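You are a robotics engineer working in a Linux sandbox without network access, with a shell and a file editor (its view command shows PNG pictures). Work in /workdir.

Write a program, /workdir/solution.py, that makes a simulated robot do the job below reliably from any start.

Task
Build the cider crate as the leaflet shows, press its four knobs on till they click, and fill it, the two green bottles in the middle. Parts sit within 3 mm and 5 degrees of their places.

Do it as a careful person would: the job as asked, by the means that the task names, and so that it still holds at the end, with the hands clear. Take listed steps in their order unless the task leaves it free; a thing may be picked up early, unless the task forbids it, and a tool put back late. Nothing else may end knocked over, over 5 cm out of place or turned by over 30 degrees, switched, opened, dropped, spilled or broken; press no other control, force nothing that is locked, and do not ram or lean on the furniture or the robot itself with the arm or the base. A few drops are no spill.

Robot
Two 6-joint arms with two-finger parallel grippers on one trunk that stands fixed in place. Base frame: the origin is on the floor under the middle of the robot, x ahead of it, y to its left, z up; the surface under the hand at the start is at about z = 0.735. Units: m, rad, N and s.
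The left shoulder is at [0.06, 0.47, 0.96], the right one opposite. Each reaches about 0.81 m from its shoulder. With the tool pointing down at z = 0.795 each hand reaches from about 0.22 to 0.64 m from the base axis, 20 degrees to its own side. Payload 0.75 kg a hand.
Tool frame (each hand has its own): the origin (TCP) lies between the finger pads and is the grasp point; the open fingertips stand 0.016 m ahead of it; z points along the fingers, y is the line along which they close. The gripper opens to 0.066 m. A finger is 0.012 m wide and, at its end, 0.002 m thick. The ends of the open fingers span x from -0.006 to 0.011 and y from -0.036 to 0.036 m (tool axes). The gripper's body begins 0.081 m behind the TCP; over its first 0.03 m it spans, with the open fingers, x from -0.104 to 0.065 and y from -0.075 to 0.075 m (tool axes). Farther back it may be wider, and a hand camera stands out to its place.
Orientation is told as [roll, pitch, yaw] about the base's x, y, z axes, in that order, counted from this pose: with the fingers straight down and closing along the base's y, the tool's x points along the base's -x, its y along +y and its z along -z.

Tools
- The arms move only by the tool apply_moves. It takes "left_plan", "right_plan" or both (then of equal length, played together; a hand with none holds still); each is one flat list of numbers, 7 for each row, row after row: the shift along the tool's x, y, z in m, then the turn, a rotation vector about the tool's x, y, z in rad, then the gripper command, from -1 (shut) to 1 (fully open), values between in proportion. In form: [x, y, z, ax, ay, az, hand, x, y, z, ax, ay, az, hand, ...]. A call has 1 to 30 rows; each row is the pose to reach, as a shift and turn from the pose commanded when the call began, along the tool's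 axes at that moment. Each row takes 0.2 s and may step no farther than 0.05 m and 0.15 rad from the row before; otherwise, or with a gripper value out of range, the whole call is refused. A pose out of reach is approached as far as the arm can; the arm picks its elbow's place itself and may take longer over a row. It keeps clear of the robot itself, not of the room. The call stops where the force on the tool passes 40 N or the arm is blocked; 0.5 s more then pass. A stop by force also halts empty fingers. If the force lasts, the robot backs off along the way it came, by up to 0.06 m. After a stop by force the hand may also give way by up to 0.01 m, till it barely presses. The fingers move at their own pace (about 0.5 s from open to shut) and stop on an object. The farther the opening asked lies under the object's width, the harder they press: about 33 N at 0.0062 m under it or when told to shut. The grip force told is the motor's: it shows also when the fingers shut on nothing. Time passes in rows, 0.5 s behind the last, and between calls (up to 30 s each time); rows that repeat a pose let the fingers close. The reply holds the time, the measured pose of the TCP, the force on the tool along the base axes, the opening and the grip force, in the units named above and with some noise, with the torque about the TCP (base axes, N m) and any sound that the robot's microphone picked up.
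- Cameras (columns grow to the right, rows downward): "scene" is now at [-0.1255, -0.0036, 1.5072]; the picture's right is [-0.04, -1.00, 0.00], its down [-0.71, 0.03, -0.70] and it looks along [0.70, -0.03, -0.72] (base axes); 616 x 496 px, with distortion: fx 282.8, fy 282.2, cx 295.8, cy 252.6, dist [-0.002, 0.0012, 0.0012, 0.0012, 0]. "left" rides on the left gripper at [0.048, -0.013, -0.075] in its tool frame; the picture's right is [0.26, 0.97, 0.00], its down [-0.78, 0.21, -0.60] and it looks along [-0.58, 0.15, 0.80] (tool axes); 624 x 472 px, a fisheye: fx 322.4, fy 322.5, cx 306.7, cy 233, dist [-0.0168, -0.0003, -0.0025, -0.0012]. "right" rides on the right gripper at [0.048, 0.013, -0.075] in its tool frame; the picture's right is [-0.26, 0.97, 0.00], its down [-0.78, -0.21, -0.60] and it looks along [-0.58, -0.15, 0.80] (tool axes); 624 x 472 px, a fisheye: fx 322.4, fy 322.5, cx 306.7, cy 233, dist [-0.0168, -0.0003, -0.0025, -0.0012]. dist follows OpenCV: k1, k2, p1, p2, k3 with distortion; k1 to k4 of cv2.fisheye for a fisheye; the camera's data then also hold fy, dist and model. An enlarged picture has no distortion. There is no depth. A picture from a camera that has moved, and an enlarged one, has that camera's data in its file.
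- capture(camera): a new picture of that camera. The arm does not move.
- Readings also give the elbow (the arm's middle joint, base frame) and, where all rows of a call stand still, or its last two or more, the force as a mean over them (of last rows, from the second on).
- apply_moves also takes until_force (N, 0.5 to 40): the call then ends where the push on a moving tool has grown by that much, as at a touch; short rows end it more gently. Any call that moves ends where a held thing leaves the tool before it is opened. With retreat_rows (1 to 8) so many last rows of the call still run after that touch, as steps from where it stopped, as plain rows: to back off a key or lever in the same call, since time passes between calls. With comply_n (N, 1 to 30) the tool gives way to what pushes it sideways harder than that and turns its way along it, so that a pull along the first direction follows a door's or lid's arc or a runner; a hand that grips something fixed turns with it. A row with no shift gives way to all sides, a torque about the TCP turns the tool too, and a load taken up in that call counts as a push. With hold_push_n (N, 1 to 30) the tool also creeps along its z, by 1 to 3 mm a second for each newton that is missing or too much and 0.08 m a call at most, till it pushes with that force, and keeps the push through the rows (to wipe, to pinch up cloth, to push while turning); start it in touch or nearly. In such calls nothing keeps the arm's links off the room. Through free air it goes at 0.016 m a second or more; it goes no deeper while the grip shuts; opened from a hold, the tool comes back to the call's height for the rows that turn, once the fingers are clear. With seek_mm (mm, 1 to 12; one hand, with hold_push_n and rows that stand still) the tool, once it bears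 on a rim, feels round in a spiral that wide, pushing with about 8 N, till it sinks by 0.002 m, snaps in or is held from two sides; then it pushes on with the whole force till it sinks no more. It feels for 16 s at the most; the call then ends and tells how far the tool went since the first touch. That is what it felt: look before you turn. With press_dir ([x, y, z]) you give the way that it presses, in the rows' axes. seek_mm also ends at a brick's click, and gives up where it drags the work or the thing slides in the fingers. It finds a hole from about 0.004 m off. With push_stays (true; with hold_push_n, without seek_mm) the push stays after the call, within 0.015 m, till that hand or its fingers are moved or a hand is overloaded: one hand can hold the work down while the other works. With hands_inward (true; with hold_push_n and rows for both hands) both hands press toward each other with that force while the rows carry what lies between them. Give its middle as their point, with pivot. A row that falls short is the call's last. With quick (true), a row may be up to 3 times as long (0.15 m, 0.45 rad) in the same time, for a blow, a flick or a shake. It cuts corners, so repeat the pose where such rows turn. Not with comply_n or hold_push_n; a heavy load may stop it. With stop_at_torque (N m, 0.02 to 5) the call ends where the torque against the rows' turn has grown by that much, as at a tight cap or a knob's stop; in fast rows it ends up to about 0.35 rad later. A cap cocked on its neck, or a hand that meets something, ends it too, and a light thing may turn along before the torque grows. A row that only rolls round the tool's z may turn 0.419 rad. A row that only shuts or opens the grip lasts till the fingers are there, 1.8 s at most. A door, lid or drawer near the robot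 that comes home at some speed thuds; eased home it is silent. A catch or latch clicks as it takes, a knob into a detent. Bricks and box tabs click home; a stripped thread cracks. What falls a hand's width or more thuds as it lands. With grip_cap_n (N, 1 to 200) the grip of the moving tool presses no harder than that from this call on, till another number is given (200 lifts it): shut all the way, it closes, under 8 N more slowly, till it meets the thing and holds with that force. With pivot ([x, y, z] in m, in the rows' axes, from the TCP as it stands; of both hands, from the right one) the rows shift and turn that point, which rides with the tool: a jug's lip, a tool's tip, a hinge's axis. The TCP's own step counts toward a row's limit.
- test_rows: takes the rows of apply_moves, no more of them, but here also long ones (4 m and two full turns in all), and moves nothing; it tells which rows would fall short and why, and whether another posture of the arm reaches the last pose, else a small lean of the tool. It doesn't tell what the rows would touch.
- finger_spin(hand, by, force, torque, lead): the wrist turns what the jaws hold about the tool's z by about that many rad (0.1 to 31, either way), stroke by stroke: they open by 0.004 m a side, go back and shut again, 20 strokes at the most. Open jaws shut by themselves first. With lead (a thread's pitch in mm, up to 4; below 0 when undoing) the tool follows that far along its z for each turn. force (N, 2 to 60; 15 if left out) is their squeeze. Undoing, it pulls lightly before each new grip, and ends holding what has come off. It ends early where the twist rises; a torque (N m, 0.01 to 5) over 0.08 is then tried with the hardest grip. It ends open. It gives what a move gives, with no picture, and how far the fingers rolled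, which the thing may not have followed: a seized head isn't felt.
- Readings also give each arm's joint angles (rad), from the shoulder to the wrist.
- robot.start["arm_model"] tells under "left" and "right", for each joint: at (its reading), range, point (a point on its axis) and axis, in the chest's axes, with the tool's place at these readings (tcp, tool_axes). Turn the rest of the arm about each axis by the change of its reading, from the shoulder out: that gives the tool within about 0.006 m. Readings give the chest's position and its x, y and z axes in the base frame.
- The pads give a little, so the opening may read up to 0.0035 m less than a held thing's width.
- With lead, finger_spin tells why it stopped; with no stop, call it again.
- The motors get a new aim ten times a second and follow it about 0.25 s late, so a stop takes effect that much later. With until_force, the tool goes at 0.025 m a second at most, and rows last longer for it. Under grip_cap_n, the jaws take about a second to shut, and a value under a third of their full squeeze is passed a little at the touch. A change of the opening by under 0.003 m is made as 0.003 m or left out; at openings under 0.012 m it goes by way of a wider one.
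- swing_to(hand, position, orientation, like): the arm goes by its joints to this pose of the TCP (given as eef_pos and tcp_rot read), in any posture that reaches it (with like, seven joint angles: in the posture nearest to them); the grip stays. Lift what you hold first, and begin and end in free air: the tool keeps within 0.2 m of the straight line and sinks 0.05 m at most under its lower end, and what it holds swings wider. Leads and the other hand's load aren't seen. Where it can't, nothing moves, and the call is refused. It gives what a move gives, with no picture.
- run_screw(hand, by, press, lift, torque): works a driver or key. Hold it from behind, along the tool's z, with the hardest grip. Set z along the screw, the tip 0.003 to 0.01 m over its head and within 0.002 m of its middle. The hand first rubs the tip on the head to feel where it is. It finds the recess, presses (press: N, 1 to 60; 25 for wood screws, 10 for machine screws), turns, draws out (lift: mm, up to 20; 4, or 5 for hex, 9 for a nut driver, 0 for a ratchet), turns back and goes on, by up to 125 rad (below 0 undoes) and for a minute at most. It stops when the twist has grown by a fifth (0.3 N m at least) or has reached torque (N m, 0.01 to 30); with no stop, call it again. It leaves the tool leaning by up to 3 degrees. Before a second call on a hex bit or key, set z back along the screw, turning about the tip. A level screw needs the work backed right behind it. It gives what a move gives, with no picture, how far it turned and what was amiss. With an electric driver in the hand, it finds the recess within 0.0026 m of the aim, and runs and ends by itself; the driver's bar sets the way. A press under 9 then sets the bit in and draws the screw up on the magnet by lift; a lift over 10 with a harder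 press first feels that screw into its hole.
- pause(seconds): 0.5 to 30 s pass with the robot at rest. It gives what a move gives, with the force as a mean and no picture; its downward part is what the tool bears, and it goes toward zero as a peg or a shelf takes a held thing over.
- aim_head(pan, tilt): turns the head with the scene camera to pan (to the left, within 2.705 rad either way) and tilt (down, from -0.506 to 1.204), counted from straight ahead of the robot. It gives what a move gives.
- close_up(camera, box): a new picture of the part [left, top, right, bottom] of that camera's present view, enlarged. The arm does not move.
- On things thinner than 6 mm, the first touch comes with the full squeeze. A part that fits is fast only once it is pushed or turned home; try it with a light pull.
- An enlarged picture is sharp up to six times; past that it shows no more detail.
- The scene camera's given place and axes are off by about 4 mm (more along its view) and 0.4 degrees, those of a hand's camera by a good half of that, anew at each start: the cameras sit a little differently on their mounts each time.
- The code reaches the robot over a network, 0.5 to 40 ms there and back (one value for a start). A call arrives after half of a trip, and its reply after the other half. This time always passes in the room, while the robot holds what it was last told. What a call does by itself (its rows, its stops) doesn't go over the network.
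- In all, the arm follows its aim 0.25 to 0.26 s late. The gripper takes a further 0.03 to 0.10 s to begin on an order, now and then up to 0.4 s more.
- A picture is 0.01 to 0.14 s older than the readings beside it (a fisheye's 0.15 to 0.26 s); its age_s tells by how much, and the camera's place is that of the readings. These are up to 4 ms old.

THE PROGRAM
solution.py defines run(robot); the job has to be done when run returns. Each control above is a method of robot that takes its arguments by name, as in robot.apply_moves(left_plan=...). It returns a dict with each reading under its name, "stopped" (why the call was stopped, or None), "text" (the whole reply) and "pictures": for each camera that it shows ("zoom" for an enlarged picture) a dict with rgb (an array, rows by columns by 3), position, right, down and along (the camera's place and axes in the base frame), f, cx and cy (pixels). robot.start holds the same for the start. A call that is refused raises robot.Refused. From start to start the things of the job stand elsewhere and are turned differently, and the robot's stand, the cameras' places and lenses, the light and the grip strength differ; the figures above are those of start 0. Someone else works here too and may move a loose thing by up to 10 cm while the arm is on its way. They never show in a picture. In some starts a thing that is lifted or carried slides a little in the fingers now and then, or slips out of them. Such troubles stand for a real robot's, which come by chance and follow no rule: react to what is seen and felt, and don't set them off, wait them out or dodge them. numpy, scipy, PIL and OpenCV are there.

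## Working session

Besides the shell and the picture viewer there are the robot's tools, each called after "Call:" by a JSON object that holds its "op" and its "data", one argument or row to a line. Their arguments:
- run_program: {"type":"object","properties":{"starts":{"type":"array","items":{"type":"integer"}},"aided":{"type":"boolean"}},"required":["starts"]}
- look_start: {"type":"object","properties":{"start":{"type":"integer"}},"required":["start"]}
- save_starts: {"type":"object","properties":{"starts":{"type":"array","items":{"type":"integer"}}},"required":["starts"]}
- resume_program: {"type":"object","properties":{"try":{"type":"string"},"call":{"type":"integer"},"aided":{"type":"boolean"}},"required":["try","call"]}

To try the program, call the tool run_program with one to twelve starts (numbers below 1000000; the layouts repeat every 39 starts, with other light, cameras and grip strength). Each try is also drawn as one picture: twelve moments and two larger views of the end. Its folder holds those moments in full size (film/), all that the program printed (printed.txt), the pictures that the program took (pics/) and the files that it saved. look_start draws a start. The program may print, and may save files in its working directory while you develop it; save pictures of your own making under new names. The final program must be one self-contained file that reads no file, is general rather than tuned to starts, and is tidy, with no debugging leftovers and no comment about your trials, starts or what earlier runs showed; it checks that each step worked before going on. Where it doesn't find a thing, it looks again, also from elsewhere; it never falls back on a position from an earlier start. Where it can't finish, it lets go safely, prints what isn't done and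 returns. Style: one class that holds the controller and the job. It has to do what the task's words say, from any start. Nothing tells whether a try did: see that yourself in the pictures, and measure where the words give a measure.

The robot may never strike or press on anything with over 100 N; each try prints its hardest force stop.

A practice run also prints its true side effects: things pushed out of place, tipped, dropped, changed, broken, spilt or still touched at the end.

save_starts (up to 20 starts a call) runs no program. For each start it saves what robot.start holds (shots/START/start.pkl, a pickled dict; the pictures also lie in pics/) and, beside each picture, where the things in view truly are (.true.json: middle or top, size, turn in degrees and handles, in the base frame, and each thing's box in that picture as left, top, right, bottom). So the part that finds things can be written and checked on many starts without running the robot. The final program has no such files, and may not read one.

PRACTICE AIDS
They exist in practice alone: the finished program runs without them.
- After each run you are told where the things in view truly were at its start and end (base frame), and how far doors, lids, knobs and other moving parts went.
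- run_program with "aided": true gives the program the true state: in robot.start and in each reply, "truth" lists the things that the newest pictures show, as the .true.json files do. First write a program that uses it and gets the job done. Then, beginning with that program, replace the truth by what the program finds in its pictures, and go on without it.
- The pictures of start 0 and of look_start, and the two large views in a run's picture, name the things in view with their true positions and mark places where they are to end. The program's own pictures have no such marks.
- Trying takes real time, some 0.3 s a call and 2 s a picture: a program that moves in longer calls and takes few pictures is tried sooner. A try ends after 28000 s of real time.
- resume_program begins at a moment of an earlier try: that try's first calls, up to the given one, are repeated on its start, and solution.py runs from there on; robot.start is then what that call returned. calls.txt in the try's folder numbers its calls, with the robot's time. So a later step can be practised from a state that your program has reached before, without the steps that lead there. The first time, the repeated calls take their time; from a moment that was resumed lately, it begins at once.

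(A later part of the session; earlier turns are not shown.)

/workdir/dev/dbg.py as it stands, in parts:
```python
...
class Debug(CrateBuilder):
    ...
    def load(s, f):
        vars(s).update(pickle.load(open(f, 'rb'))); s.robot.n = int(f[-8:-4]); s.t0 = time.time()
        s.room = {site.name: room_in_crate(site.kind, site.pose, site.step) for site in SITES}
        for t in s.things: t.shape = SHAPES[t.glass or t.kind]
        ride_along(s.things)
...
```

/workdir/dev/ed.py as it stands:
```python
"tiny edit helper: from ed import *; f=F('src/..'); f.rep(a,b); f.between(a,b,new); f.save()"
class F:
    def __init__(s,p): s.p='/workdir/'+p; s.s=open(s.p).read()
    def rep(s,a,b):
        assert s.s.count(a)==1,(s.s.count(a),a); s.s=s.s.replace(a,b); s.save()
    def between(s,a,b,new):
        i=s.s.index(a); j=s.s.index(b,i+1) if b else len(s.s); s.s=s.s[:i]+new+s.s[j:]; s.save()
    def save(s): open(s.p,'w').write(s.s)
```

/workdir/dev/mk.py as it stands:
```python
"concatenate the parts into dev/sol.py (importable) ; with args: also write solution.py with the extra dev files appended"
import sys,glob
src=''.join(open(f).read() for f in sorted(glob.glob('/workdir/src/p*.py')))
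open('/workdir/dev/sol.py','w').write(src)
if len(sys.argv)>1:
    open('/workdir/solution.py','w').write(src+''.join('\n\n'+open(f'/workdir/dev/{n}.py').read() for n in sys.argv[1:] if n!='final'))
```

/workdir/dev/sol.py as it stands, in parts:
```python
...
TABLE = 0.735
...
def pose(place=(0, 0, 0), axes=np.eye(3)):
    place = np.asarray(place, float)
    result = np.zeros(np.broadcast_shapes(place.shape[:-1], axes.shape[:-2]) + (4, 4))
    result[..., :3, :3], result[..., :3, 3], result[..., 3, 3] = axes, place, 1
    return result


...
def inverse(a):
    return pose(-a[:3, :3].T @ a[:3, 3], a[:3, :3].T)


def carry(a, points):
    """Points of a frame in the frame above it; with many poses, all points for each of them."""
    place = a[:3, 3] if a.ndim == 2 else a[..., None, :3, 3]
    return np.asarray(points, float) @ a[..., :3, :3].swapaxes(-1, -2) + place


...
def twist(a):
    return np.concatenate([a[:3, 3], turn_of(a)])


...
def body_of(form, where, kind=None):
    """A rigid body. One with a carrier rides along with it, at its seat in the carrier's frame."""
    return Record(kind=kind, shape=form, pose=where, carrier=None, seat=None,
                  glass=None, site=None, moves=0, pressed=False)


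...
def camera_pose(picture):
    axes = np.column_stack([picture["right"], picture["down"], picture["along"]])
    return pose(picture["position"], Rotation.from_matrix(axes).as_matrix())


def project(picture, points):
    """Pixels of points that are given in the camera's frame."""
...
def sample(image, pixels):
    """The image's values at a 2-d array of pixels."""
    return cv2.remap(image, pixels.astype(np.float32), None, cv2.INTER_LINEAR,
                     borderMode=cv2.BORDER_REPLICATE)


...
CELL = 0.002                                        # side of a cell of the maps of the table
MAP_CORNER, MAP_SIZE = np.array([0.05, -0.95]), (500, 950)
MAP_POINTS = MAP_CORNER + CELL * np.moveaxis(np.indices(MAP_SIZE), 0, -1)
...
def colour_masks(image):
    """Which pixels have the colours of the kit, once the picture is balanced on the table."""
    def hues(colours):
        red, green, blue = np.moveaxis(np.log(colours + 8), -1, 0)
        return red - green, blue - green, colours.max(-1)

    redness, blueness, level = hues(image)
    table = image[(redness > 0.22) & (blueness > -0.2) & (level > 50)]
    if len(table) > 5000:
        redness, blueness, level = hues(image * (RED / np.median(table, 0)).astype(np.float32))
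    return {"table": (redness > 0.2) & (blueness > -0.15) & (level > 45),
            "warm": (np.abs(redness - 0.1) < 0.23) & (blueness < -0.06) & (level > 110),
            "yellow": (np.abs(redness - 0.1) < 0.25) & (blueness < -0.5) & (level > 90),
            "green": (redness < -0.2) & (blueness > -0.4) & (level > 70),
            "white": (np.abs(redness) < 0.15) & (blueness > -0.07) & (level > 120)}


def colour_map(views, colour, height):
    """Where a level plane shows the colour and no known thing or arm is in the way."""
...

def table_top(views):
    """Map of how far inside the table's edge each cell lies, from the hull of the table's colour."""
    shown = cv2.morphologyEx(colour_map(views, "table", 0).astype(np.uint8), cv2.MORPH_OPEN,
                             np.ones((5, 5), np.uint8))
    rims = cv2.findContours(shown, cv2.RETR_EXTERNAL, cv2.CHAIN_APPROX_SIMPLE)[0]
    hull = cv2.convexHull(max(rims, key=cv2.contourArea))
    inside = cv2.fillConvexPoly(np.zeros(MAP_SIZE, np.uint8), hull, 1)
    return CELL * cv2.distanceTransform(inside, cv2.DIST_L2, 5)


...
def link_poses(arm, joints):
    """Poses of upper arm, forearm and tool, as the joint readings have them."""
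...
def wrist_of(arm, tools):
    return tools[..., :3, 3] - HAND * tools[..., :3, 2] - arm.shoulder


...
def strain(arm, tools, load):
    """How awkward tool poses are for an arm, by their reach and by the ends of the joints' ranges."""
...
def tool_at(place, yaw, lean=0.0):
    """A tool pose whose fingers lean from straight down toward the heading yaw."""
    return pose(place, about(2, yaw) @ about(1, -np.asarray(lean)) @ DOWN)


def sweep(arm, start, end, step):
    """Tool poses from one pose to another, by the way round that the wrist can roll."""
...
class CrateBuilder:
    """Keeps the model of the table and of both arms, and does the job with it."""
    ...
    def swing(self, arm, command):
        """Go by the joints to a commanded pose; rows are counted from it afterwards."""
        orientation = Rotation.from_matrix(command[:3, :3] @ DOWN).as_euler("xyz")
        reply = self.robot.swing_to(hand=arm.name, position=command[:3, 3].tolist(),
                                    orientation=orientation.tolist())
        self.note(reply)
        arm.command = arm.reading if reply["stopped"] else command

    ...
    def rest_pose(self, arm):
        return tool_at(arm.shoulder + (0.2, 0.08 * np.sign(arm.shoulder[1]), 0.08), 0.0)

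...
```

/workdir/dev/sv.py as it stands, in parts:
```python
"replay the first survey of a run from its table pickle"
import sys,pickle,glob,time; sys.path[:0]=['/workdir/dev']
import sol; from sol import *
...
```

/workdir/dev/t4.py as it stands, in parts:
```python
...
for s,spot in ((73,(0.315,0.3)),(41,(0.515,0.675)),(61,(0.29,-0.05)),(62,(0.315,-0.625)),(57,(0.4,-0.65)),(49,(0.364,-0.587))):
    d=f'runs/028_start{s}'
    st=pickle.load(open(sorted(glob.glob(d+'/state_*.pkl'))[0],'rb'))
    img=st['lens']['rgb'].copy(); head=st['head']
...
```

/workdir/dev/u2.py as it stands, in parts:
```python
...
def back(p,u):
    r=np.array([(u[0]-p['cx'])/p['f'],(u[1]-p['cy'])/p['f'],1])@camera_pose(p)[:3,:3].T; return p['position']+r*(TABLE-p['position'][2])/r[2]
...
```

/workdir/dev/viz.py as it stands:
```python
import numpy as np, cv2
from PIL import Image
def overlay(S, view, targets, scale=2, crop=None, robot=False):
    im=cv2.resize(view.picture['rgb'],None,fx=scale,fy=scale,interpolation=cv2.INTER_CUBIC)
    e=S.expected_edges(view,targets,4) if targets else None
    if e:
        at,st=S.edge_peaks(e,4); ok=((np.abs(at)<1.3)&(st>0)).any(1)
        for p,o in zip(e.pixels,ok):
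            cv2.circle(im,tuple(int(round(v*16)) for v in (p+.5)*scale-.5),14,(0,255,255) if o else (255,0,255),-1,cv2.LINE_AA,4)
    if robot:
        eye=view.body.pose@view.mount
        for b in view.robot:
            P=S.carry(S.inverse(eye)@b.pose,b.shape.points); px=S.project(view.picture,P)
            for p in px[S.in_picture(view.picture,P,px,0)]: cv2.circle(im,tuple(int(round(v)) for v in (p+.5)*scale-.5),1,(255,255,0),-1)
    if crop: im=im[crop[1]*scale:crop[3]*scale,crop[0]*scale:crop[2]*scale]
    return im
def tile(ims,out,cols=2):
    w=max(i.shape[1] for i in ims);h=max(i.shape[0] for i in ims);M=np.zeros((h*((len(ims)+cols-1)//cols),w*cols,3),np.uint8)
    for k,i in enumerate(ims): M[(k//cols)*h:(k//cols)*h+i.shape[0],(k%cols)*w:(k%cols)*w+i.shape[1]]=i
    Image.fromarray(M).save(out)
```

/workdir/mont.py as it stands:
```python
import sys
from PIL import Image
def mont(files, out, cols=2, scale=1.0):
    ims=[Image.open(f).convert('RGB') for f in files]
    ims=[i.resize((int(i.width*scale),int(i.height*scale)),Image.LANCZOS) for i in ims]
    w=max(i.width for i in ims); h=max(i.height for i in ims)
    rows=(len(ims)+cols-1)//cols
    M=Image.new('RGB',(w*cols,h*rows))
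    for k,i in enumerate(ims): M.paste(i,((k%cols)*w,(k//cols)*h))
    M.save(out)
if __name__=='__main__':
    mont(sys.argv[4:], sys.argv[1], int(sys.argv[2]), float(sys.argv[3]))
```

View /workdir/v/a.jpg

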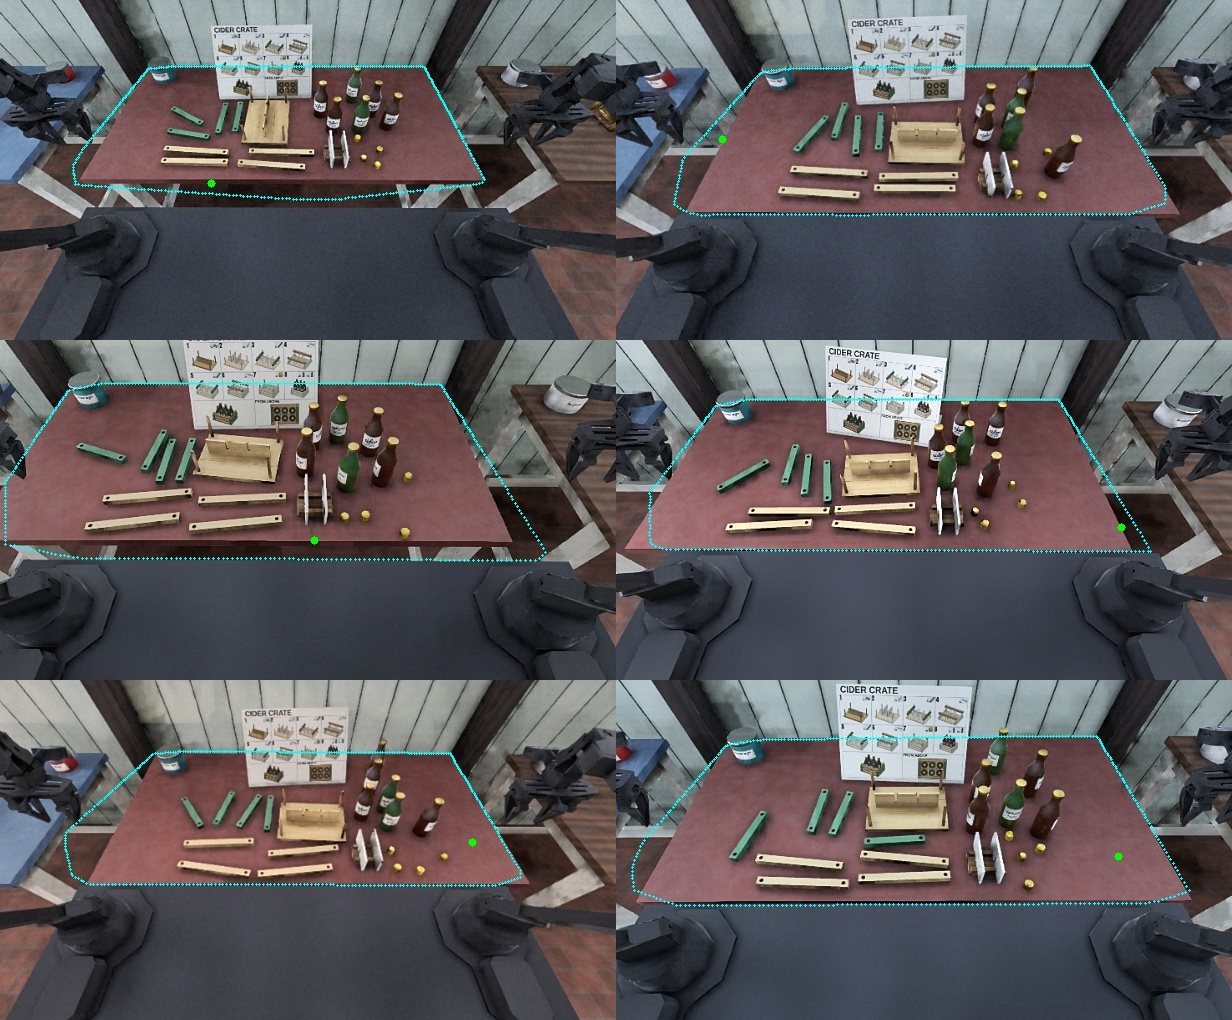

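```bash
cd /workdir; cat dev/sv.py | head -40; ls runs/*/table_0007.pkl | wc -l; cat > dev/t5.py <<'E'
import sys, pickle, glob; sys.path.insert(0,'/workdir/dev')
from sol import *
out=[]
for s in (73,41,61,62,57,49,43,66):
    d=f'runs/028_start{s}'
    st=pickle.load(open(sorted(glob.glob(d+'/state_*.pkl'))[0],'rb'))
    img=st['lens']['rgb']; head=st['head']
    P=np.dstack([MAP_POINTS,np.full(MAP_SIZE,TABLE)])
    o=sample(img,project(st['lens'],carry(inverse(head.pose),P)))
    o=np.ascontiguousarray(o[::-1,::-1]); o=np.clip(o*1.5,0,255).astype(np.uint8)
    o=cv2.resize(o,None,fx=.64,fy=.64); cv2.putText(o,str(s),(5,20),0,0.7,(255,255,0),2); out.append(o[20:290])
cv2.imwrite('v/a.jpg',np.vstack([np.hstack(out[k:k+2]) for k in (0,2,4,6)])[...,::-1])
E
python dev/t5.py
```

```text
"replay the first survey of a run from its table pickle"
import sys,pickle,glob,time; sys.path[:0]=['/workdir/dev']
import sol; from sol import *
import viz
S=Record(**vars(sol))
def w(T): return '(%.3f %.3f %.0f)'%(*T[:2,3],np.degrees(yaw_of(T)))
def sc(r,t): return '%d/%d %.2f'%(np.trace(r.found[id(t)]),np.trace(r.expected[id(t)]),agreement(r,t))
class Sv(CrateBuilder):
    def __init__(s,f,verbose=()):
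        before,s.pics=pickle.load(open(f,'rb')); s.things,s.arms,s.head,s.crate=pickle.loads(before); s.table=None; s.verbose=verbose
        s.head_belief=belief(s.head,(0.004,0.004,0.009,0.007,0.007,0.007))
    def park(s,arm): pass
    def table_views(s): s.views=[s.view(p,s.head,pose()) for p in s.pics]; return s.views
    def settle(s,views,thing,spread,reach=16):
        p=thing.pose; r=super().settle(views,thing,spread,reach)
        if thing.kind in s.verbose: print('  ',thing.kind,w(p),'->',w(thing.pose),sc(r,thing),np.round(1e3*twist(inverse(s.head_belief.expected)@s.head.pose),1))
        return r
    def draw(s,f): viz.tile([viz.overlay(S,v,s.things,1) for v in s.views],f,3)
def first(n): return sorted(glob.glob(f'/workdir/runs/02[4-6]_start{n}/table_*.pkl')+glob.glob(f'/workdir/runs/019_start{n}/table_*.pkl'))[0]
import json
NAMES={'crate floor':'crate','short slat':'short','long slat':'long','cross divider':'divider','stubby cider bottle':'bottle','stubby apple juice bottle':'bottle'}
def errors(b,n):
    T=json.load(open(f'/workdir/shots/{int(n)%39}/pics/000_scene.true.json'))['things']; out=[]
    for t in T:
        k=NAMES[t['name']]; c=[x for x in b.all_of(k)]
        if not c: continue
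        x=min(c,key=lambda x:length(x.pose[:2,3]-t['centre'][:2])); e=x.pose[:2,3]-t['centre'][:2]
        if k=='bottle' and (x.glass=='green')!=('apple' in t['name']): print('WRONG GLASS')
        out.append((k,e,np.array(t['centre'][:2])))
    E=np.array([e for _,e,_ in out]); A=np.array([[1,*c] for _,_,c in out]); wt=np.array([k in('long','short','crate') for k,_,_ in out])*.9+.1
    R=E-A@np.linalg.lstsq(A*wt[:,None],E*wt[:,None],rcond=None)[0]
    return ' '.join('%s %.1f'%(k[:2],1e3*max([length(r) for (kk,_,_),r in zip(out,R) if kk==k],default=0)) for k in ('long','short','divider','bottle'))
if __name__=='__main__':
    for n in sys.argv[2:]:
        b=Sv(first(n),sys.argv[1].split(',')); t=time.time()
        try: b.survey(); r=''
        except RuntimeError as e: r=str(e)
        fit=fit_poses(b.views,b.things,[b.head_belief],())
        print(n,r,len(b.things),b.missing(),'%.0fs'%(time.time()-t),errors(b,n),'| agr',' '.join('%s %.2f'%(k[:2],min([agreement(fit,x) for x in b.all_of(k)],default=0)) for k in SOUGHT),flush=True); b.draw(f'/workdir/v/sv_{n}.jpg')
        if int(n)>11: pickle.dump(([(t.kind,t.glass,t.pose) for t in b.things], b.table.astype(np.float16)), open(f'/workdir/lay/{n}.pkl','wb'))
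54
```

View /workdir/v/a.jpg

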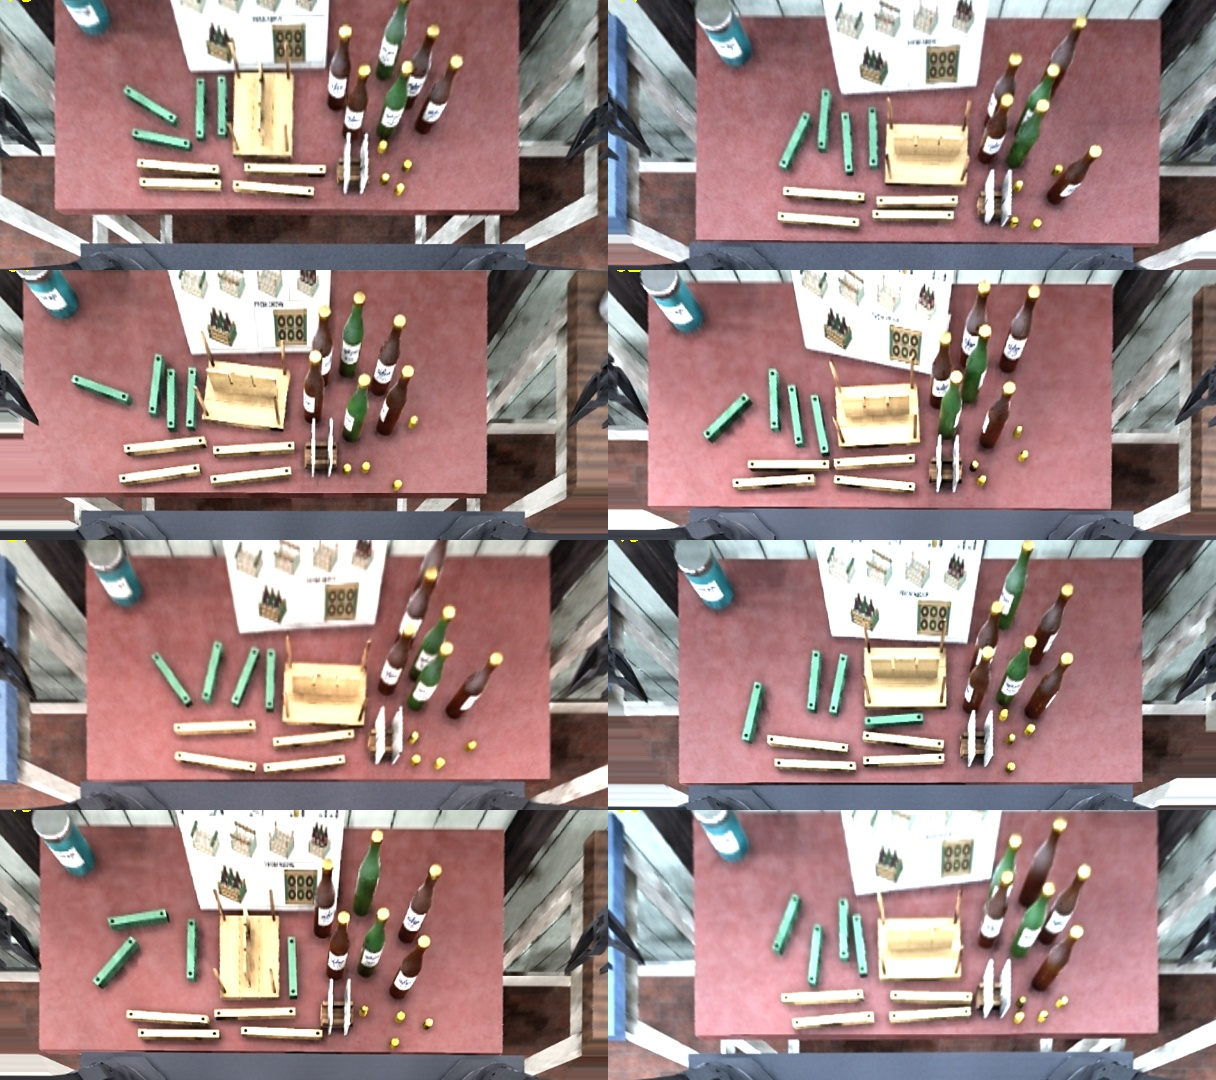

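```bash
cd /workdir; ls runs/025_start20/ runs/025_start20/pics 2>/dev/null | head -30; ls -d runs/007* runs/019* runs/02[4-8]* | tr '\n' ' '; python - <<'E'
import pickle
d=pickle.load(open('/workdir/sv/0.pkl','rb')); print(type(d), d.keys() if hasattr(d,'keys') else len(d))
E
```

```text
runs/007_start0 runs/007_start1 runs/007_start10 runs/007_start11 runs/007_start2 runs/007_start3 runs/007_start4 runs/007_start5 runs/007_start6 runs/007_start7 runs/007_start8 runs/007_start9 runs/019_start1 runs/019_start2 runs/019_start5 runs/024_start12 runs/024_start13 runs/024_start14 runs/024_start15 runs/024_start16 runs/024_start17 runs/024_start18 runs/024_start19 runs/024_start20 runs/025_start21 runs/025_start22 runs/025_start23 runs/025_start24 runs/025_start25 runs/025_start26 runs/025_start27 runs/025_start28 runs/025_start29 runs/026_start30 runs/026_start31 runs/026_start32 runs/026_start33 runs/026_start34 runs/026_start35 runs/026_start36 runs/026_start37 runs/026_start38 runs/027_start1 runs/027_start16 runs/027_start34 runs/027_start5 runs/028_start41 runs/028_start43 runs/028_start49 runs/028_start50 runs/028_start55 runs/028_start57 runs/028_start61 runs/028_start62 runs/028_start66 runs/028_start72 runs/028_start73 runs/028_start76 <class 'dict'> dict_keys(['start', 'scene', 'zooms', 'left', 'right'])
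```

```bash
cd /workdir; ls runs/024_start20/ runs/024_start20/pics; cat runs/024_start20/pics/*scene.json | head -c 700; python - <<'E'
import pickle
d=pickle.load(open('/workdir/sv/0.pkl','rb')); print(d['scene'].keys())
L,t=pickle.load(open('/workdir/lay/0.pkl','rb')); print(len(L),t.shape)
E
```

```text
runs/024_start20/:
calls.txt
film
film.png
lay.pkl
log.txt
look_0010.jpg
look_0010.pkl
look_0014.jpg
look_0014.pkl
moves.pkl
pics
printed.txt
solution.py
table_0007.pkl

runs/024_start20/pics:
000_left.json
000_left.png
000_right.json
000_right.png
000_scene.json
000_scene.png
005_scene.json
005_scene.png
006_zoom.json
006_zoom.png
007_zoom.json
007_zoom.png
008_zoom.json
008_zoom.png
011_left.json
011_left.png
012_left.json
012_left.png
016_right.json
016_right.png
017_right.json
017_right.png
{"position": [-0.1248, -0.0124, 1.5098], "right": [-0.1487, -0.9889, 0.0], "down": [-0.6855, 0.1031, -0.7207], "along": [0.7127, -0.1072, -0.6932], "f": 331.2, "cx": 295.8, "cy": 252.6, "fy": 330.5, "dist": [-0.002, 0.0012, 0.0012, 0.0012, 0], "model": "radial", "age_s": 0.034}{"position": [-0.1317, -0.0001, 1.4977], "right": [-0.0012, -1.0, 0.0], "down": [-0.7946, 0.0009, -0.6071], "along": [0.6071, -0.0007, -0.7946], "f": 331.2, "cx": 295.8, "cy": 252.6, "fy": 330.5, "dist": [-0.002, 0.0012, 0.0012, 0.0012, 0], "model": "radial", "age_s": 0.037}dict_keys(['position', 'right', 'down', 'along', 'f', 'cx', 'cy', 'fy', 'dist', 'model', 'age_s', 'rgb'])
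23 (500, 950)
```

```bash
cd /workdir; cat > dev/ed1.py <<'E'
import sys; sys.path.insert(0,'/workdir/dev')
from ed import *
f=F('src/p2_finding.py')
s=open('src/p2_finding.py').read()
s=s[:s.index('def table_top(views):')]+'''def table_top(view):
    """Map of how far inside the table's edge each cell lies; the table stands square to the robot."""
    shown = colour_map([view], "table", 0)
    rows = slice(175, 350)
    for _ in range(2):
        columns = best_stretch(shown[rows].mean(0))
        rows = best_stretch(shown[:, columns].mean(1))
    inside = np.zeros(MAP_SIZE, np.uint8)
    inside[rows, columns] = 1
    return CELL * cv2.distanceTransform(inside, cv2.DIST_L2, 5)


def best_stretch(shares):
    """The run of a map's rows or columns in which a good share of the cells is marked."""
    total = np.cumsum(shares - 0.3)
    end = (total - np.minimum.accumulate(total)).argmax()
    return slice(total[:end + 1].argmin() + 1, end + 1)
'''
s=s.replace('(blueness > -0.15) & (level > 45),','(blueness > -0.15) & (level > 76),')
open('src/p2_finding.py','w').write(s)
E
python dev/ed1.py; python dev/mk.py; cat > dev/t6.py <<'E'
import sys, pickle, glob, json; sys.path.insert(0,'/workdir/dev')
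from sol import *
def lens(d):
    if d.startswith('sv'): return pickle.load(open(d,'rb'))['scene']
    f=sorted(glob.glob(d+'/pics/*_scene.json'))[1]; p=json.load(open(f)); p['rgb']=cv2.imread(f[:-4]+'png')[...,::-1].copy(); return p
def tab(d):
    p=lens(d); v=Record(picture=p,body=body_of(None,camera_pose(p)),mount=pose(),things=[],robot=[],image=cv2.GaussianBlur(p['rgb'].astype(np.float32),(0,0),.7))
    return table_top(v)
if __name__=='__main__':
  for d in [f'sv/{n}.pkl' for n in range(12)]+sorted(glob.glob('runs/02[4-8]*')):
    P=MAP_POINTS[tab(d)>0]; lo,hi=P.min(0),P.max(0)
    print(d[-7:],'%.3f %.3f size %.3f %.3f'%(*lo,*(hi-lo)),end=' | ')
E
python dev/t6.py | fold -w 160
```

```text
v/0.pkl 0.226 -0.708 size 0.688 1.440 | v/1.pkl 0.236 -0.716 size 0.694 1.450 | v/2.pkl 0.232 -0.760 size 0.690 1.440 | v/3.pkl 0.232 -0.720 size 0.696 1.452 | 
v/4.pkl 0.224 -0.620 size 0.690 1.432 | v/5.pkl 0.264 -0.706 size 0.692 1.436 | v/6.pkl 0.228 -0.718 size 0.690 1.446 | v/7.pkl 0.218 -0.618 size 0.690 1.426 | 
v/8.pkl 0.224 -0.630 size 0.708 1.452 | v/9.pkl 0.268 -0.770 size 0.708 1.452 | /10.pkl 0.234 -0.718 size 0.662 1.446 | /11.pkl 0.226 -0.624 size 0.694 1.452 | 
start12 0.226 -0.720 size 0.682 1.440 | start13 0.238 -0.676 size 0.702 1.462 | start14 0.222 -0.618 size 0.692 1.438 | start15 0.242 -0.728 size 0.704 1.464 | 
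start16 0.234 -0.628 size 0.654 1.442 | start17 0.236 -0.724 size 0.692 1.446 | start18 0.234 -0.766 size 0.686 1.432 | start19 0.230 -0.842 size 0.696 1.470 | 
start20 0.232 -0.840 size 0.700 1.454 | start21 0.226 -0.680 size 0.684 1.438 | start22 0.280 -0.566 size 0.696 1.444 | start23 0.230 -0.624 size 0.684 1.452 | 
start24 0.224 -0.720 size 0.680 1.432 | start25 0.260 -0.672 size 0.698 1.430 | start26 0.232 -0.622 size 0.692 1.450 | start27 0.266 -0.770 size 0.704 1.444 | 
start28 0.236 -0.716 size 0.690 1.450 | start29 0.228 -0.722 size 0.680 1.440 | start30 0.236 -0.634 size 0.692 1.452 | start31 0.228 -0.758 size 0.684 1.432 | 
start32 0.232 -0.714 size 0.674 1.440 | start33 0.234 -0.620 size 0.696 1.454 | start34 0.314 -0.680 size 0.696 1.450 | start35 0.272 -0.620 size 0.698 1.454 | 
start36 0.222 -0.680 size 0.696 1.462 | start37 0.282 -0.764 size 0.696 1.450 | start38 0.226 -0.712 size 0.694 1.450 | _start1 0.238 -0.716 size 0.692 1.450 | 
start16 0.236 -0.630 size 0.664 1.444 | start34 0.312 -0.680 size 0.694 1.450 | _start5 0.264 -0.706 size 0.692 1.436 | start41 0.230 -0.780 size 0.686 1.446 | 
start43 0.234 -0.624 size 0.694 1.436 | start49 0.226 -0.724 size 0.690 1.446 | start50 0.224 -0.602 size 0.686 1.450 | start55 0.236 -0.628 size 0.688 1.436 | 
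start57 0.236 -0.764 size 0.702 1.454 | start61 0.290 -0.568 size 0.692 1.446 | start62 0.244 -0.628 size 0.708 1.456 | start66 0.278 -0.774 size 0.706 1.462 | 
start72 0.230 -0.608 size 0.696 1.456 | start73 0.320 -0.670 size 0.704 1.444 | start76 0.280 -0.780 size 0.696 1.436 | 
```

```bash
cd /workdir; for s in 43 72; do n=$(grep -m1 "did not get down" runs/028_start$s/log.txt | sed -E 's/^\[([0-9]+).*/\1/'); echo == $s $n; grep -E "WAY.*knob" runs/028_start$s/log.txt | head -8 | sed -E 's/ tilt 0.0//g; s/ 0.7350//g; s/ yaw//g' | cut -c1-150; dev/lg 028_start$s $((n-9)) $n '^$' 150; done
```

```text
== 43 511
[403 578s] WAY right knob (5, -0.11, -0.076) RELAY cost 2.6 lean 0 (0.3512 -0.1852 0.0) (0.2592 0.0143 0.8210 -0.1)
[426 618s] WAY left knob (5, 0.11, 0.076)  cost 0.6 lean 0 (0.2585 0.0142 0.8210 -0.1) (0.4788 0.1658 0.8210 -0.1)
[461 667s] WAY right knob (5, -0.11, 0.076)  cost 1.7 lean 42 (0.3311 -0.2978 0.0) (0.2606 0.1684 0.8210 149.3)
[505 739s] WAY right knob (5, 0.11, -0.076)  cost 1.4 lean 34 (0.2517 -0.2795 0.0) (0.4783 0.0139 0.8210 73.9)
[518 762s] WAY right knob (5, 0.11, -0.076)  cost 1.5 lean 34 (0.2517 -0.2795 0.0) (0.4788 0.0141 0.8210 73.9)
[529 786s] WAY right knob (5, 0.11, -0.076)  cost 1.5 lean 34 (0.2517 -0.2795 0.0) (0.4787 0.0141 0.8210 73.9)
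[540 810s] WAY right knob (5, 0.11, -0.076)  cost 1.5 lean 34 (0.3104 -0.3829 0.0) (0.4787 0.0141 0.8210 103.9)
[552 836s] WAY right knob (5, 0.11, -0.076)  cost 1.9 lean 24 (0.3104 -0.3829 0.0) (0.4787 0.0141 0.8211 118.9)
[502 736s] l 1 ROWS z 125.7 miss [-0.1 0.4 -0.9] [-0. 0. 4.] F [3.5 -2.8 18.6] open 0.0 push 13
 ~~ call 503 heard: snap ['stopped', 'text', 'time', 'chest position', 'chest axes', 'head pan, tilt', 'heard', 'truth', 'pictures']
[503 737s] l 1 ROWS z 124.8 miss [-0.1 0.5 -1.8] [-0. 0. 6.] F [4.7 -4.7 23.5] open 0.0 push 18
[504 738s] l 1 ROWS z 125.5 miss [-1. 1.3 -1.1] [4. 3.9 0.] F [2.9 -3.2 -4.7] open 0.0
[505 739s] l 3 rows z 148.9 miss [-1.1 1.5 -1.6] [0.9 0.1 -0.3] F [0.3 0. -6.3] open 0.0
[505 739s] PRESSED True
[505 739s] WAY right knob (5, 0.11, -0.076) cost 1.4 lean 34 (0.2517 -0.2795 0.0) (0.4783 0.0139 0.8210 73.9)
[507 746s] l 25 rows z 306.5 miss [2. -1.7 1.5] [-0.7 -12.4 -2.8] F [-5.1 -2.3 -2.7] open 0.0
[509 752s] r 23 rows z 71.7 miss [-1.7 -1.5 -0.3] [-12.1 8.8 -2.] F [0.1 1.3 4.] open 49.7
[510 752s] look r hand [-0.2 0.1 -0.3] [-5.5 8.6 5.2] 28/31 0.79 all 107/126
[510 752s] knob [-0.4 -0.2 -0.] [-0. 0. -0.] sd [0.5 0.8 0.1] 29/34 0.81
[511 753s] r 1 rows z 70.7 miss [-2.1 -2.5 20.7] [-15.1 15.2 3.5] F [1.7 1.3 2.3] open 35.6
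[511 753s] lower 1 calls, ends [-2.1 -2.5 47.7] [-15.1 15.2 3.5]
[511 753s] TROUBLE RuntimeError('the fingers did not get down round a knob') 
== 72 411
[406 629s] WAY left knob (5, -0.11, -0.076)  cost 3.3 lean 42 (0.2738 -0.2061 -0.0) (0.4737 0.1696 0.8211 0.3)
[419 652s] WAY left knob (5, -0.11, -0.076)  cost 3.3 lean 42 (0.2737 -0.2061 -0.0) (0.4739 0.1699 0.8211 0.2)
[433 688s] WAY left knob (5, -0.11, -0.076)  cost 3.3 lean 42 (0.2737 -0.2061 -0.0) (0.4739 0.1699 0.8211 0.2)
[446 723s] WAY left knob (5, -0.11, -0.076)  cost 3.3 lean 42 (0.2737 -0.2061 -0.0) (0.4739 0.1699 0.8211 0.2)
[460 758s] WAY left knob (5, -0.11, -0.076)  cost 3.3 lean 42 (0.2737 -0.2061 -0.0) (0.4739 0.1699 0.8212 0.2)
[473 793s] WAY left knob (5, -0.11, -0.076)  cost 3.3 lean 42 (0.2737 -0.2061 -0.0) (0.4739 0.1699 0.8212 0.2)
[486 827s] WAY left knob (5, -0.11, -0.076)  cost 3.3 lean 42 (0.2737 -0.2061 -0.0) (0.4738 0.1699 0.8212 0.2)
[402 626s] l 1 ROWS z 89.0 miss [-0.1 0.1 -0.1] [0. -0. 0.] F [4. -1.8 3.] open 20.9
[404 629s] l 4 rows z 132.2 miss [-0.5 0.8 -0.8] [1.7 1.7 -1.] F [0. -1. -6.8] open 35.9
[406 629s] look l hand [0.3 0.1 0.] [1.2 0.9 0.1] 25/33 0.74 all 2053/2498
[406 629s] crate [-0.3 0.8 0.] [0. -0. 3.] sd [0.1 0.1 0.] 824/1007 0.78
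[406 629s] long [-0.1 0.8 -0.4] [-10.7 1.8 -3.7] sd [0.7 0.5 0.7] 179/209 0.83
[406 629s] PLACED long True [-0.4 -0. -0.4] tilt 0.6
[406 629s] WAY left knob (5, -0.11, -0.076) cost 3.3 lean 42 (0.2738 -0.2061 -0.0) (0.4737 0.1696 0.8211 0.3)
[408 636s] l 21 rows z 77.7 miss [-0.7 -2.3 6.1] [-4.2 -1.1 -6.4] F [-6.9 19. 3.2] open 49.9
[409 636s] look l hand [0.6 0.2 1.3] [-2.1 3.9 -0.7] 25/28 0.85 all 200/243
[409 636s] knob [0.3 -0.2 0.] [-0. 0. -0.] sd [0.3 0.4 0.1] 29/31 0.94
[410 637s] l 1 rows z 52.7 miss [1.1 -1.1 3.1] [-6.5 -1.5 0.5] F [-1.5 6.3 4.1] open 35.9
[411 638s] l 1 rows z 50.8 miss [1.7 -2.1 21.2] [-12.2 -4.9 4.1] F [1.6 -2.3 4.3] open 35.9
[411 638s] lower 2 calls, ends [1.7 -2.1 28.3] [-12.2 -4.9 4.1]
[411 638s] TROUBLE RuntimeError('the fingers did not get down round a knob') 
```

```bash
cd /workdir; sed -n '509,513p' runs/028_start43/calls.txt | cut -c1-400; cat > dev/t1.py <<'E'
import sys, pickle; sys.path.insert(0,'/workdir/dev')
from sol import *
np.set_printoptions(precision=3, suppress=True, linewidth=200)
def moves(d):
    f=open(d+'/moves.pkl','rb'); out=[]
    while True:
        try: out.append(pickle.load(f))
        except EOFError: return out
if __name__=='__main__':
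  for s,ns in ((43,(509,511,522,523,544,545,546,556,557,558)),(72,(408,410,411))):
    d=f'runs/028_start{s}'; st=pickle.load(open(d+'/state_0015.pkl','rb'))
    for m in moves(d):
        if m['n'] in ns:
            a=st['arms'][m['arm']]; u,f,t=link_poses(a,m['q']); t2=link_poses(a,m['aims'][-1])[2]
            print(s,m['n'],m['arm'][0],'q',m['q'],'aim-q',m['aims'][-1]-m['q'],'tcp',t[:3,3],'z',t[:3,2],'x',t[:3,0],'wrist',wrist_of(a,t)+a.shoulder)
E
python dev/t1.py
```

```text
509 751.8 s apply_moves
510 751.8 s capture
511 753.1 s apply_moves
512 754.0 s apply_moves
513 754.9 s apply_moves
43 509 r q [ 1.162  0.288  2.333 -0.68   0.912  2.477] aim-q [-0.001 -0.003  0.006 -0.011 -0.008  0.01 ] tcp [ 0.249 -0.284  0.803] z [ 0.365 -0.408 -0.837] x [-0.6    0.585 -0.546] wrist [ 0.176 -0.203  0.971]
43 511 r q [ 1.162  0.287  2.34  -0.685  0.906  2.485] aim-q [ 0.     0.069  0.007 -0.066 -0.068  0.097] tcp [ 0.248 -0.285  0.803] z [ 0.367 -0.406 -0.837] x [-0.598  0.586 -0.546] wrist [ 0.175 -0.204  0.97 ]
43 522 r q [ 1.147  0.232  2.37  -0.652  0.903  2.44 ] aim-q [ 0.023  0.152  0.014 -0.162 -0.124  0.188] tcp [ 0.245 -0.292  0.811] z [ 0.345 -0.394 -0.852] x [-0.608  0.598 -0.523] wrist [ 0.176 -0.214  0.981]
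43 523 l q [ 0.37  -0.493  2.098  0.005  1.525  0.372] aim-q [-0.003 -0.002 -0.014  0.001  0.006 -0.004] tcp [0.258 0.548 1.042] z [ 0.009  0.009 -1.   ] x [-1.     0.002 -0.009] wrist [0.256 0.546 1.242]
43 544 r q [ 0.692  0.257  2.365 -0.607  0.96   2.483] aim-q [ 0.011  0.145 -0.012 -0.13  -0.13   0.149] tcp [ 0.291 -0.399  0.808] z [ 0.068 -0.551 -0.832] x [-0.223  0.804 -0.551] wrist [ 0.278 -0.29   0.975]
43 545 l q [ 0.37  -0.491  2.096  0.007  1.528  0.372] aim-q [-0.003 -0.004 -0.012 -0.     0.003 -0.004] tcp [0.258 0.548 1.043] z [ 0.005  0.009 -1.   ] x [-1.     0.002 -0.005] wrist [0.257 0.546 1.242]
43 546 r q [ 0.692  0.256  2.366 -0.607  0.957  2.482] aim-q [ 0.012  0.146 -0.012 -0.129 -0.128  0.149] tcp [ 0.291 -0.399  0.808] z [ 0.069 -0.549 -0.833] x [-0.224  0.805 -0.549] wrist [ 0.278 -0.29   0.975]
43 556 r q [ 0.615  0.126  2.47  -0.57   0.742  2.148] aim-q [ 0.009  0.162  0.005 -0.199 -0.15   0.208] tcp [ 0.291 -0.396  0.809] z [ 0.125 -0.357 -0.926] x [-0.455  0.808 -0.374] wrist [ 0.266 -0.324  0.994]
43 557 l q [ 0.368 -0.49   2.093  0.006  1.529  0.37 ] aim-q [-0.001 -0.004 -0.009  0.     0.002 -0.002] tcp [0.258 0.548 1.044] z [ 0.007  0.009 -1.   ] x [-1.     0.002 -0.007] wrist [0.257 0.546 1.243]
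43 558 r q [ 0.613  0.126  2.471 -0.569  0.737  2.145] aim-q [ 0.011  0.163  0.004 -0.199 -0.145  0.211] tcp [ 0.291 -0.396  0.809] z [ 0.127 -0.354 -0.927] x [-0.457  0.808 -0.371] wrist [ 0.266 -0.325  0.994]
72 408 l q [-1.275  1.06   0.832 -0.052  0.481  0.064] aim-q [-0.002 -0.008 -0.01   0.01  -0.008 -0.012] tcp [ 0.263 -0.215  0.817] z [ 0.179 -0.672 -0.719] x [-0.192  0.692 -0.695] wrist [ 0.228 -0.081  0.96 ]
72 410 l q [-1.275  1.107  0.829 -0.041  0.437  0.053] aim-q [-0.004 -0.006 -0.009  0.011 -0.008 -0.013] tcp [ 0.265 -0.214  0.79 ] z [ 0.186 -0.67  -0.719] x [-0.194  0.692 -0.695] wrist [ 0.228 -0.08   0.934]
72 411 l q [-1.276  1.112  0.829 -0.033  0.423  0.044] aim-q [-0.002  0.032 -0.017  0.002 -0.025  0.01 ] tcp [ 0.265 -0.215  0.788] z [ 0.191 -0.675 -0.713] x [-0.194  0.686 -0.701] wrist [ 0.227 -0.08   0.931]
```

```bash
cd /workdir; python mont.py v/a.jpg 2 1 runs/028_start43/look_0510.jpg runs/028_start72/look_0409.jpg; ls runs/028_start43/film; python mont.py v/b.jpg 1 1 runs/028_start43/film.png
```

```text
00_0s.png
01_52s.png
02_82s.png
03_118s.png
04_171s.png
05_212s.png
06_298s.png
07_372s.png
08_515s.png
09_711s.png
10_798s.png
11_908s.png
```

```bash
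cd /workdir; cat dev/mk.py; cat > dev/x8.py <<'E'
def run(robot):
    b=CrateBuilder(robot); out=[]
    for arm in b.arms.values(): b.swing(arm,b.rest_pose(arm))
    arm=b.arms['right']; back=inverse(arm.command); rng=np.random.default_rng(int(1e4*robot.start['left_eef_pos'][0]))
    for k in range(450):
        x,y,yaw,lean=rng.uniform(.22,.36),rng.uniform(-.75,.2),rng.uniform(-np.pi,np.pi),np.radians(rng.choice([0,12,24,34,42,50]))
        T=[tool_at((x,y,z),yaw,lean) for z in np.arange(.97,.735,-.01)]
        if not np.isfinite(strain(arm,np.array(T),0)[[0,-1]]).all(): continue
        way=sweep(arm,arm.command,tool_at((x+.05,y,1.02),yaw,lean),.01); way=way[np.linspace(0,len(way)-1,6).astype(int)[1:]]
        rows=[(*twist(back@t),0.) for t in [*way,*T]]
        try: r=robot.test_rows(right_plan=np.ravel(rows).tolist())
        except robot.Refused as e: r={'text':'REFUSED '+str(e)}
        out.append((x,y,yaw,lean,{k:v for k,v in r.items() if k!='pictures'}))
        pickle.dump(out,open('keep.pkl','wb'))
    print(len(out))
E
python dev/mk.py dbg x8; for s in 57 66; do n=$(grep -m1 "STOPPED" runs/028_start$s/log.txt | sed -E 's/.*call ([0-9]+).*/\1/'); echo == $s $n; dev/lg 028_start$s $((n-12)) $((n+1)) '^$' 150; done
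```

```text
"concatenate the parts into dev/sol.py (importable) ; with args: also write solution.py with the extra dev files appended"
import sys,glob
src=''.join(open(f).read() for f in sorted(glob.glob('/workdir/src/p*.py')))
open('/workdir/dev/sol.py','w').write(src)
if len(sys.argv)>1:
    open('/workdir/solution.py','w').write(src+''.join('\n\n'+open(f'/workdir/dev/{n}.py').read() for n in sys.argv[1:] if n!='final'))
== 57 516
[505 819s] look r hand [-0.2 -0.3 -0.6] [-0.7 0.1 0.8] 10/38 0.33 all 1855/2243 REFUTED ['short 19/59 0.29', 'knob 24/74 0.22']
[505 819s] crate [0.2 -0.1 -0.] [0. -0. 0.5] sd [0.1 0.1 0.] 991/1198 0.71
[506 821s] r 1 rows z 138.7 miss [-0.8 -1.7 0.9] [2. 3.3 -1.4] F [1.1 -2.1 4.2] open 0.0
[507 822s] r 1 rows z 133.0 miss [-0.1 0.1 0.1] [-2.2 -4.7 1.] F [2. -1.2 4.] open 0.0
[508 823s] r 1 rows z 128.3 miss [-0.5 0.1 1.4] [0.2 -0.3 0.1] F [-8.6 5.2 3.6] open 0.0
[508 823s] lower 3 calls, ends [-0.5 0.1 1.4] [0.2 -0.3 0.1]
[509 824s] r 1 ROWS z 127.5 miss [-0.7 1. -0.8] [3.3 6.2 -0.1] F [2.8 -1.4 12.] open 0.0 push 8
[510 825s] r 1 ROWS z 127.4 miss [-1.2 1.2 -0.9] [4.2 7.9 -0.1] F [-0.8 0.6 14.6] open 0.0 push 13
[511 826s] r 1 ROWS z 127.3 miss [-1.6 1.1 -1.] [6.1 9.2 -0.9] F [5. -2.8 20.6] open 0.0 push 18
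[512 827s] r 1 ROWS z 127.2 miss [-2.4 1.6 -1.2] [7.5 14.1 -4.2] F [1.9 -1.5 23.3] open 0.0 push 22
[513 828s] r 1 ROWS z 127.0 miss [-2.4 1.6 -1.3] [3. 16.4 -8.3] F [10. -6.3 29.2] open 0.0 push 26
[514 830s] r 1 ROWS z 126.8 miss [-2.5 1.5 -1.5] [4.9 15.5 -3.9] F [14.9 -8.8 34.5] open 0.0 push 30
[515 831s] r 1 ROWS z 126.7 miss [-2.6 1.5 -1.6] [4.9 15.5 -3.9] F [10.3 -5.4 34.8] open 0.0 push 34
 !! call 516 apply_moves STOPPED stopped in row 3 
[517 832s] PRESSED False
[517 832s] TROUBLE RuntimeError('the right arm was stopped: stopped in row 3 
== 66 483
[472 719s] look r hand [0.3 0.2 0.2] [0.3 -0.4 -0.9] 24/33 0.67 all 1460/1968 REFUTED ['short 17/58 0.27', 'divider 15/66 0.25', 'knob 35/73 0.27']
[472 719s] crate [0.4 0.5 -0.] [0. 0. 2.4] sd [0.1 0. 0.] 823/1096 0.63
[473 721s] r 1 rows z 142.7 miss [1.2 0.8 4.6] [7.7 -7.1 -0.7] F [1.4 2.2 3.4] open 0.0
[474 722s] r 1 rows z 134.4 miss [1.5 -0.3 1.3] [-0.7 -5.9 3.2] F [2.1 0.8 3.4] open 0.0
[475 723s] r 1 rows z 132.4 miss [1.1 -0.3 -0.7] [-0.9 -0.2 -1.2] F [0. -0.5 3.] open 0.0
[476 724s] r 1 rows z 129.5 miss [0.5 -0.7 2.4] [-0.9 -0.2 -1.4] F [3.4 3.4 5.6] open 0.0
[476 724s] lower 4 calls, ends [0.5 -0.7 2.4] [-0.9 -0.2 -1.4]
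[477 726s] r 1 ROWS z 128.3 miss [-1.1 -1.4 -1.2] [-4. 10.1 -0.2] F [-0.4 0.1 10.1] open 0.0 push 8
[478 727s] r 1 ROWS z 128.3 miss [-1.4 -1.9 -1.2] [-6.7 10.4 -1.8] F [3.5 1.6 16.3] open 0.0 push 13
[479 728s] r 1 ROWS z 128.1 miss [-1.5 -2.6 -1.4] [-6.2 16.5 -5.] F [3.1 2.2 21.] open 0.0 push 18
[480 729s] r 1 ROWS z 128.1 miss [-1.6 -2.9 -1.4] [-6.3 16.5 -5.] F [14.3 15.9 28.2] open 0.0 push 22
[481 730s] r 1 ROWS z 128.2 miss [-1.7 -3.1 -1.3] [-6.3 16.5 -5.1] F [7.7 7.7 29.1] open 0.0 push 26
[482 731s] r 1 ROWS z 127.7 miss [-3. -4.5 -1.8] [-12.1 24.9 -6.3] F [4.1 2.7 34.7] open 0.0 push 30
 !! call 483 apply_moves STOPPED stopped in row 3 
 ~~ call 483 heard: snap ['stopped', 'text', 'time', 'chest position', 'chest axes', 'head pan, tilt', 'heard', 'stops so far', 'stopped in row 3 
[484 733s] PRESSED True
[484 733s] TROUBLE RuntimeError('the right arm was stopped: stopped in row 3 
```

Call:
{"op": "run_program", "data": {
  "starts": [0,1]
}}

```text
start 0: the program ran to its end; ended at 7 s after 238 calls; force stops 0; side effects: none; picture: runs/029_start0/film.png
truly, at the start (base frame, m): crate floor middle [0.517, 0.026, 0.785], turned -96.0 degrees; short slat middle [0.532, 0.208, 0.744], turned 0.0 degrees; long slat middle [0.273, 0.27, 0.744], turned -93.0 degrees; short slat middle [0.516, 0.261, 0.744], turned 1.0 degrees; long slat middle [0.351, 0.31, 0.744], turned 105.0 degrees; short slat middle [0.52, 0.312, 0.744], turned 0.0 degrees; long slat middle [0.277, -0.005, 0.744], turned -88.0 degrees; short slat middle [0.598, 0.43, 0.744], turned -78.0 degrees; long slat middle [0.374, 0.042, 0.744], turned -86.0 degrees; cross divider middle [0.34, -0.18, 0.773], turned 0.0 degrees; cross divider middle [0.34, -0.23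, 0.773], turned 0.0 degrees; stubby cider bottle middle [0.464, -0.202, 0.82], turned -102.0 degrees; stubby apple juice bottle middle [0.511, -0.296, 0.82], turned -77.0 degrees; stubby cider bottle middle [0.471, -0.39, 0.82], turned 147.0 degrees; stubby cider bottle middle [0.58, -0.191, 0.82], turned -66.0 degrees; stubby apple juice bottle middle [0.608, -0.301, 0.82], turned 98.0 degrees
truly, at the end (base frame, m): crate floor middle [0.517, 0.026, 0.785], turned -96.0 degrees; short slat middle [0.532, 0.208, 0.744], turned 0.0 degrees; long slat middle [0.273, 0.27, 0.744], turned -93.0 degrees; short slat middle [0.516, 0.261, 0.744], turned 1.0 degrees; long slat middle [0.351, 0.31, 0.744], turned 105.0 degrees; short slat middle [0.52, 0.312, 0.744], turned 0.0 degrees; long slat middle [0.277, -0.005, 0.744], turned -88.0 degrees; short slat middle [0.598, 0.43, 0.744], turned -78.0 degrees; long slat middle [0.374, 0.042, 0.744], turned -86.0 degrees; cross divider middle [0.34, -0.18, 0.773], turned 0.0 degrees; cross divider middle [0.34, -0.23, 0.773], turned 0.0 degrees; stubby cider bottle middle [0.464, -0.202, 0.82], turned -102.0 degrees; stubby apple juice bottle middle [0.511, -0.296, 0.82], turned -77.0 degrees; stubby cider bottle middle [0.471, -0.39, 0.82], turned 147.0 degrees; stubby cider bottle middle [0.58, -0.191, 0.82], turned -66.0 degrees; stubby apple juice bottle middle [0.608, -0.301, 0.82], turned 98.0 degrees
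236

start 1: the program ran to its end; ended at 8 s after 216 calls; force stops 0; side effects: none; picture: runs/029_start1/film.png
truly, at the start (base frame, m): crate floor middle [0.498, 0.023, 0.785], turned 96.0 degrees; short slat middle [0.529, 0.204, 0.744], turned -4.0 degrees; long slat middle [0.293, 0.274, 0.744], turned -88.0 degrees; short slat middle [0.517, 0.269, 0.744], turned 4.0 degrees; long slat middle [0.465, 0.449, 0.744], turned -9.0 degrees; short slat middle [0.52, 0.312, 0.744], turned 0.0 degrees; long slat middle [0.292, -0.007, 0.744], turned 101.0 degrees; short slat middle [0.66, 0.362, 0.744], turned 6.0 degrees; long slat middle [0.36, 0.041, 0.744], turned -93.0 degrees; cross divider middle [0.34, -0.18, 0.773], turned 0.0 degrees; cross divider middle [0.34, -0.23, 0.773], turned 0.0 degrees; stubby cider bottle middle [0.484, -0.182, 0.82], turned -87.0 degrees; stubby apple juice bottle middle [0.477, -0.29, 0.82], turned -100.0 degrees; stubby cider bottle middle [0.492, -0.38, 0.82], turned -96.0 degrees; stubby cider bottle middle [0.588, -0.185, 0.82], turned -53.0 degrees; stubby apple juice bottle middle [0.64, -0.301, 0.82], turned -129.0 degrees
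truly, at the end (base frame, m): crate floor middle [0.498, 0.023, 0.785], turned 96.0 degrees; short slat middle [0.529, 0.204, 0.744], turned -4.0 degrees; long slat middle [0.293, 0.274, 0.744], turned -88.0 degrees; short slat middle [0.517, 0.269, 0.744], turned 4.0 degrees; long slat middle [0.465, 0.449, 0.744], turned -9.0 degrees; short slat middle [0.52, 0.312, 0.744], turned 0.0 degrees; long slat middle [0.292, -0.007, 0.744], turned 101.0 degrees; short slat middle [0.66, 0.362, 0.744], turned 6.0 degrees; long slat middle [0.36, 0.041, 0.744], turned -93.0 degrees; cross divider middle [0.34, -0.18, 0.773], turned 0.0 degrees; cross divider middle [0.34, -0.23, 0.773], turned 0.0 degrees; stubby cider bottle middle [0.484, -0.182, 0.82], turned -87.0 degrees; stubby apple juice bottle middle [0.477, -0.29, 0.82], turned -100.0 degrees; stubby cider bottle middle [0.492, -0.38, 0.82], turned -96.0 degrees; stubby cider bottle middle [0.588, -0.185, 0.82], turned -53.0 degrees; stubby apple juice bottle middle [0.64, -0.301, 0.82], turned -129.0 degrees
214
```

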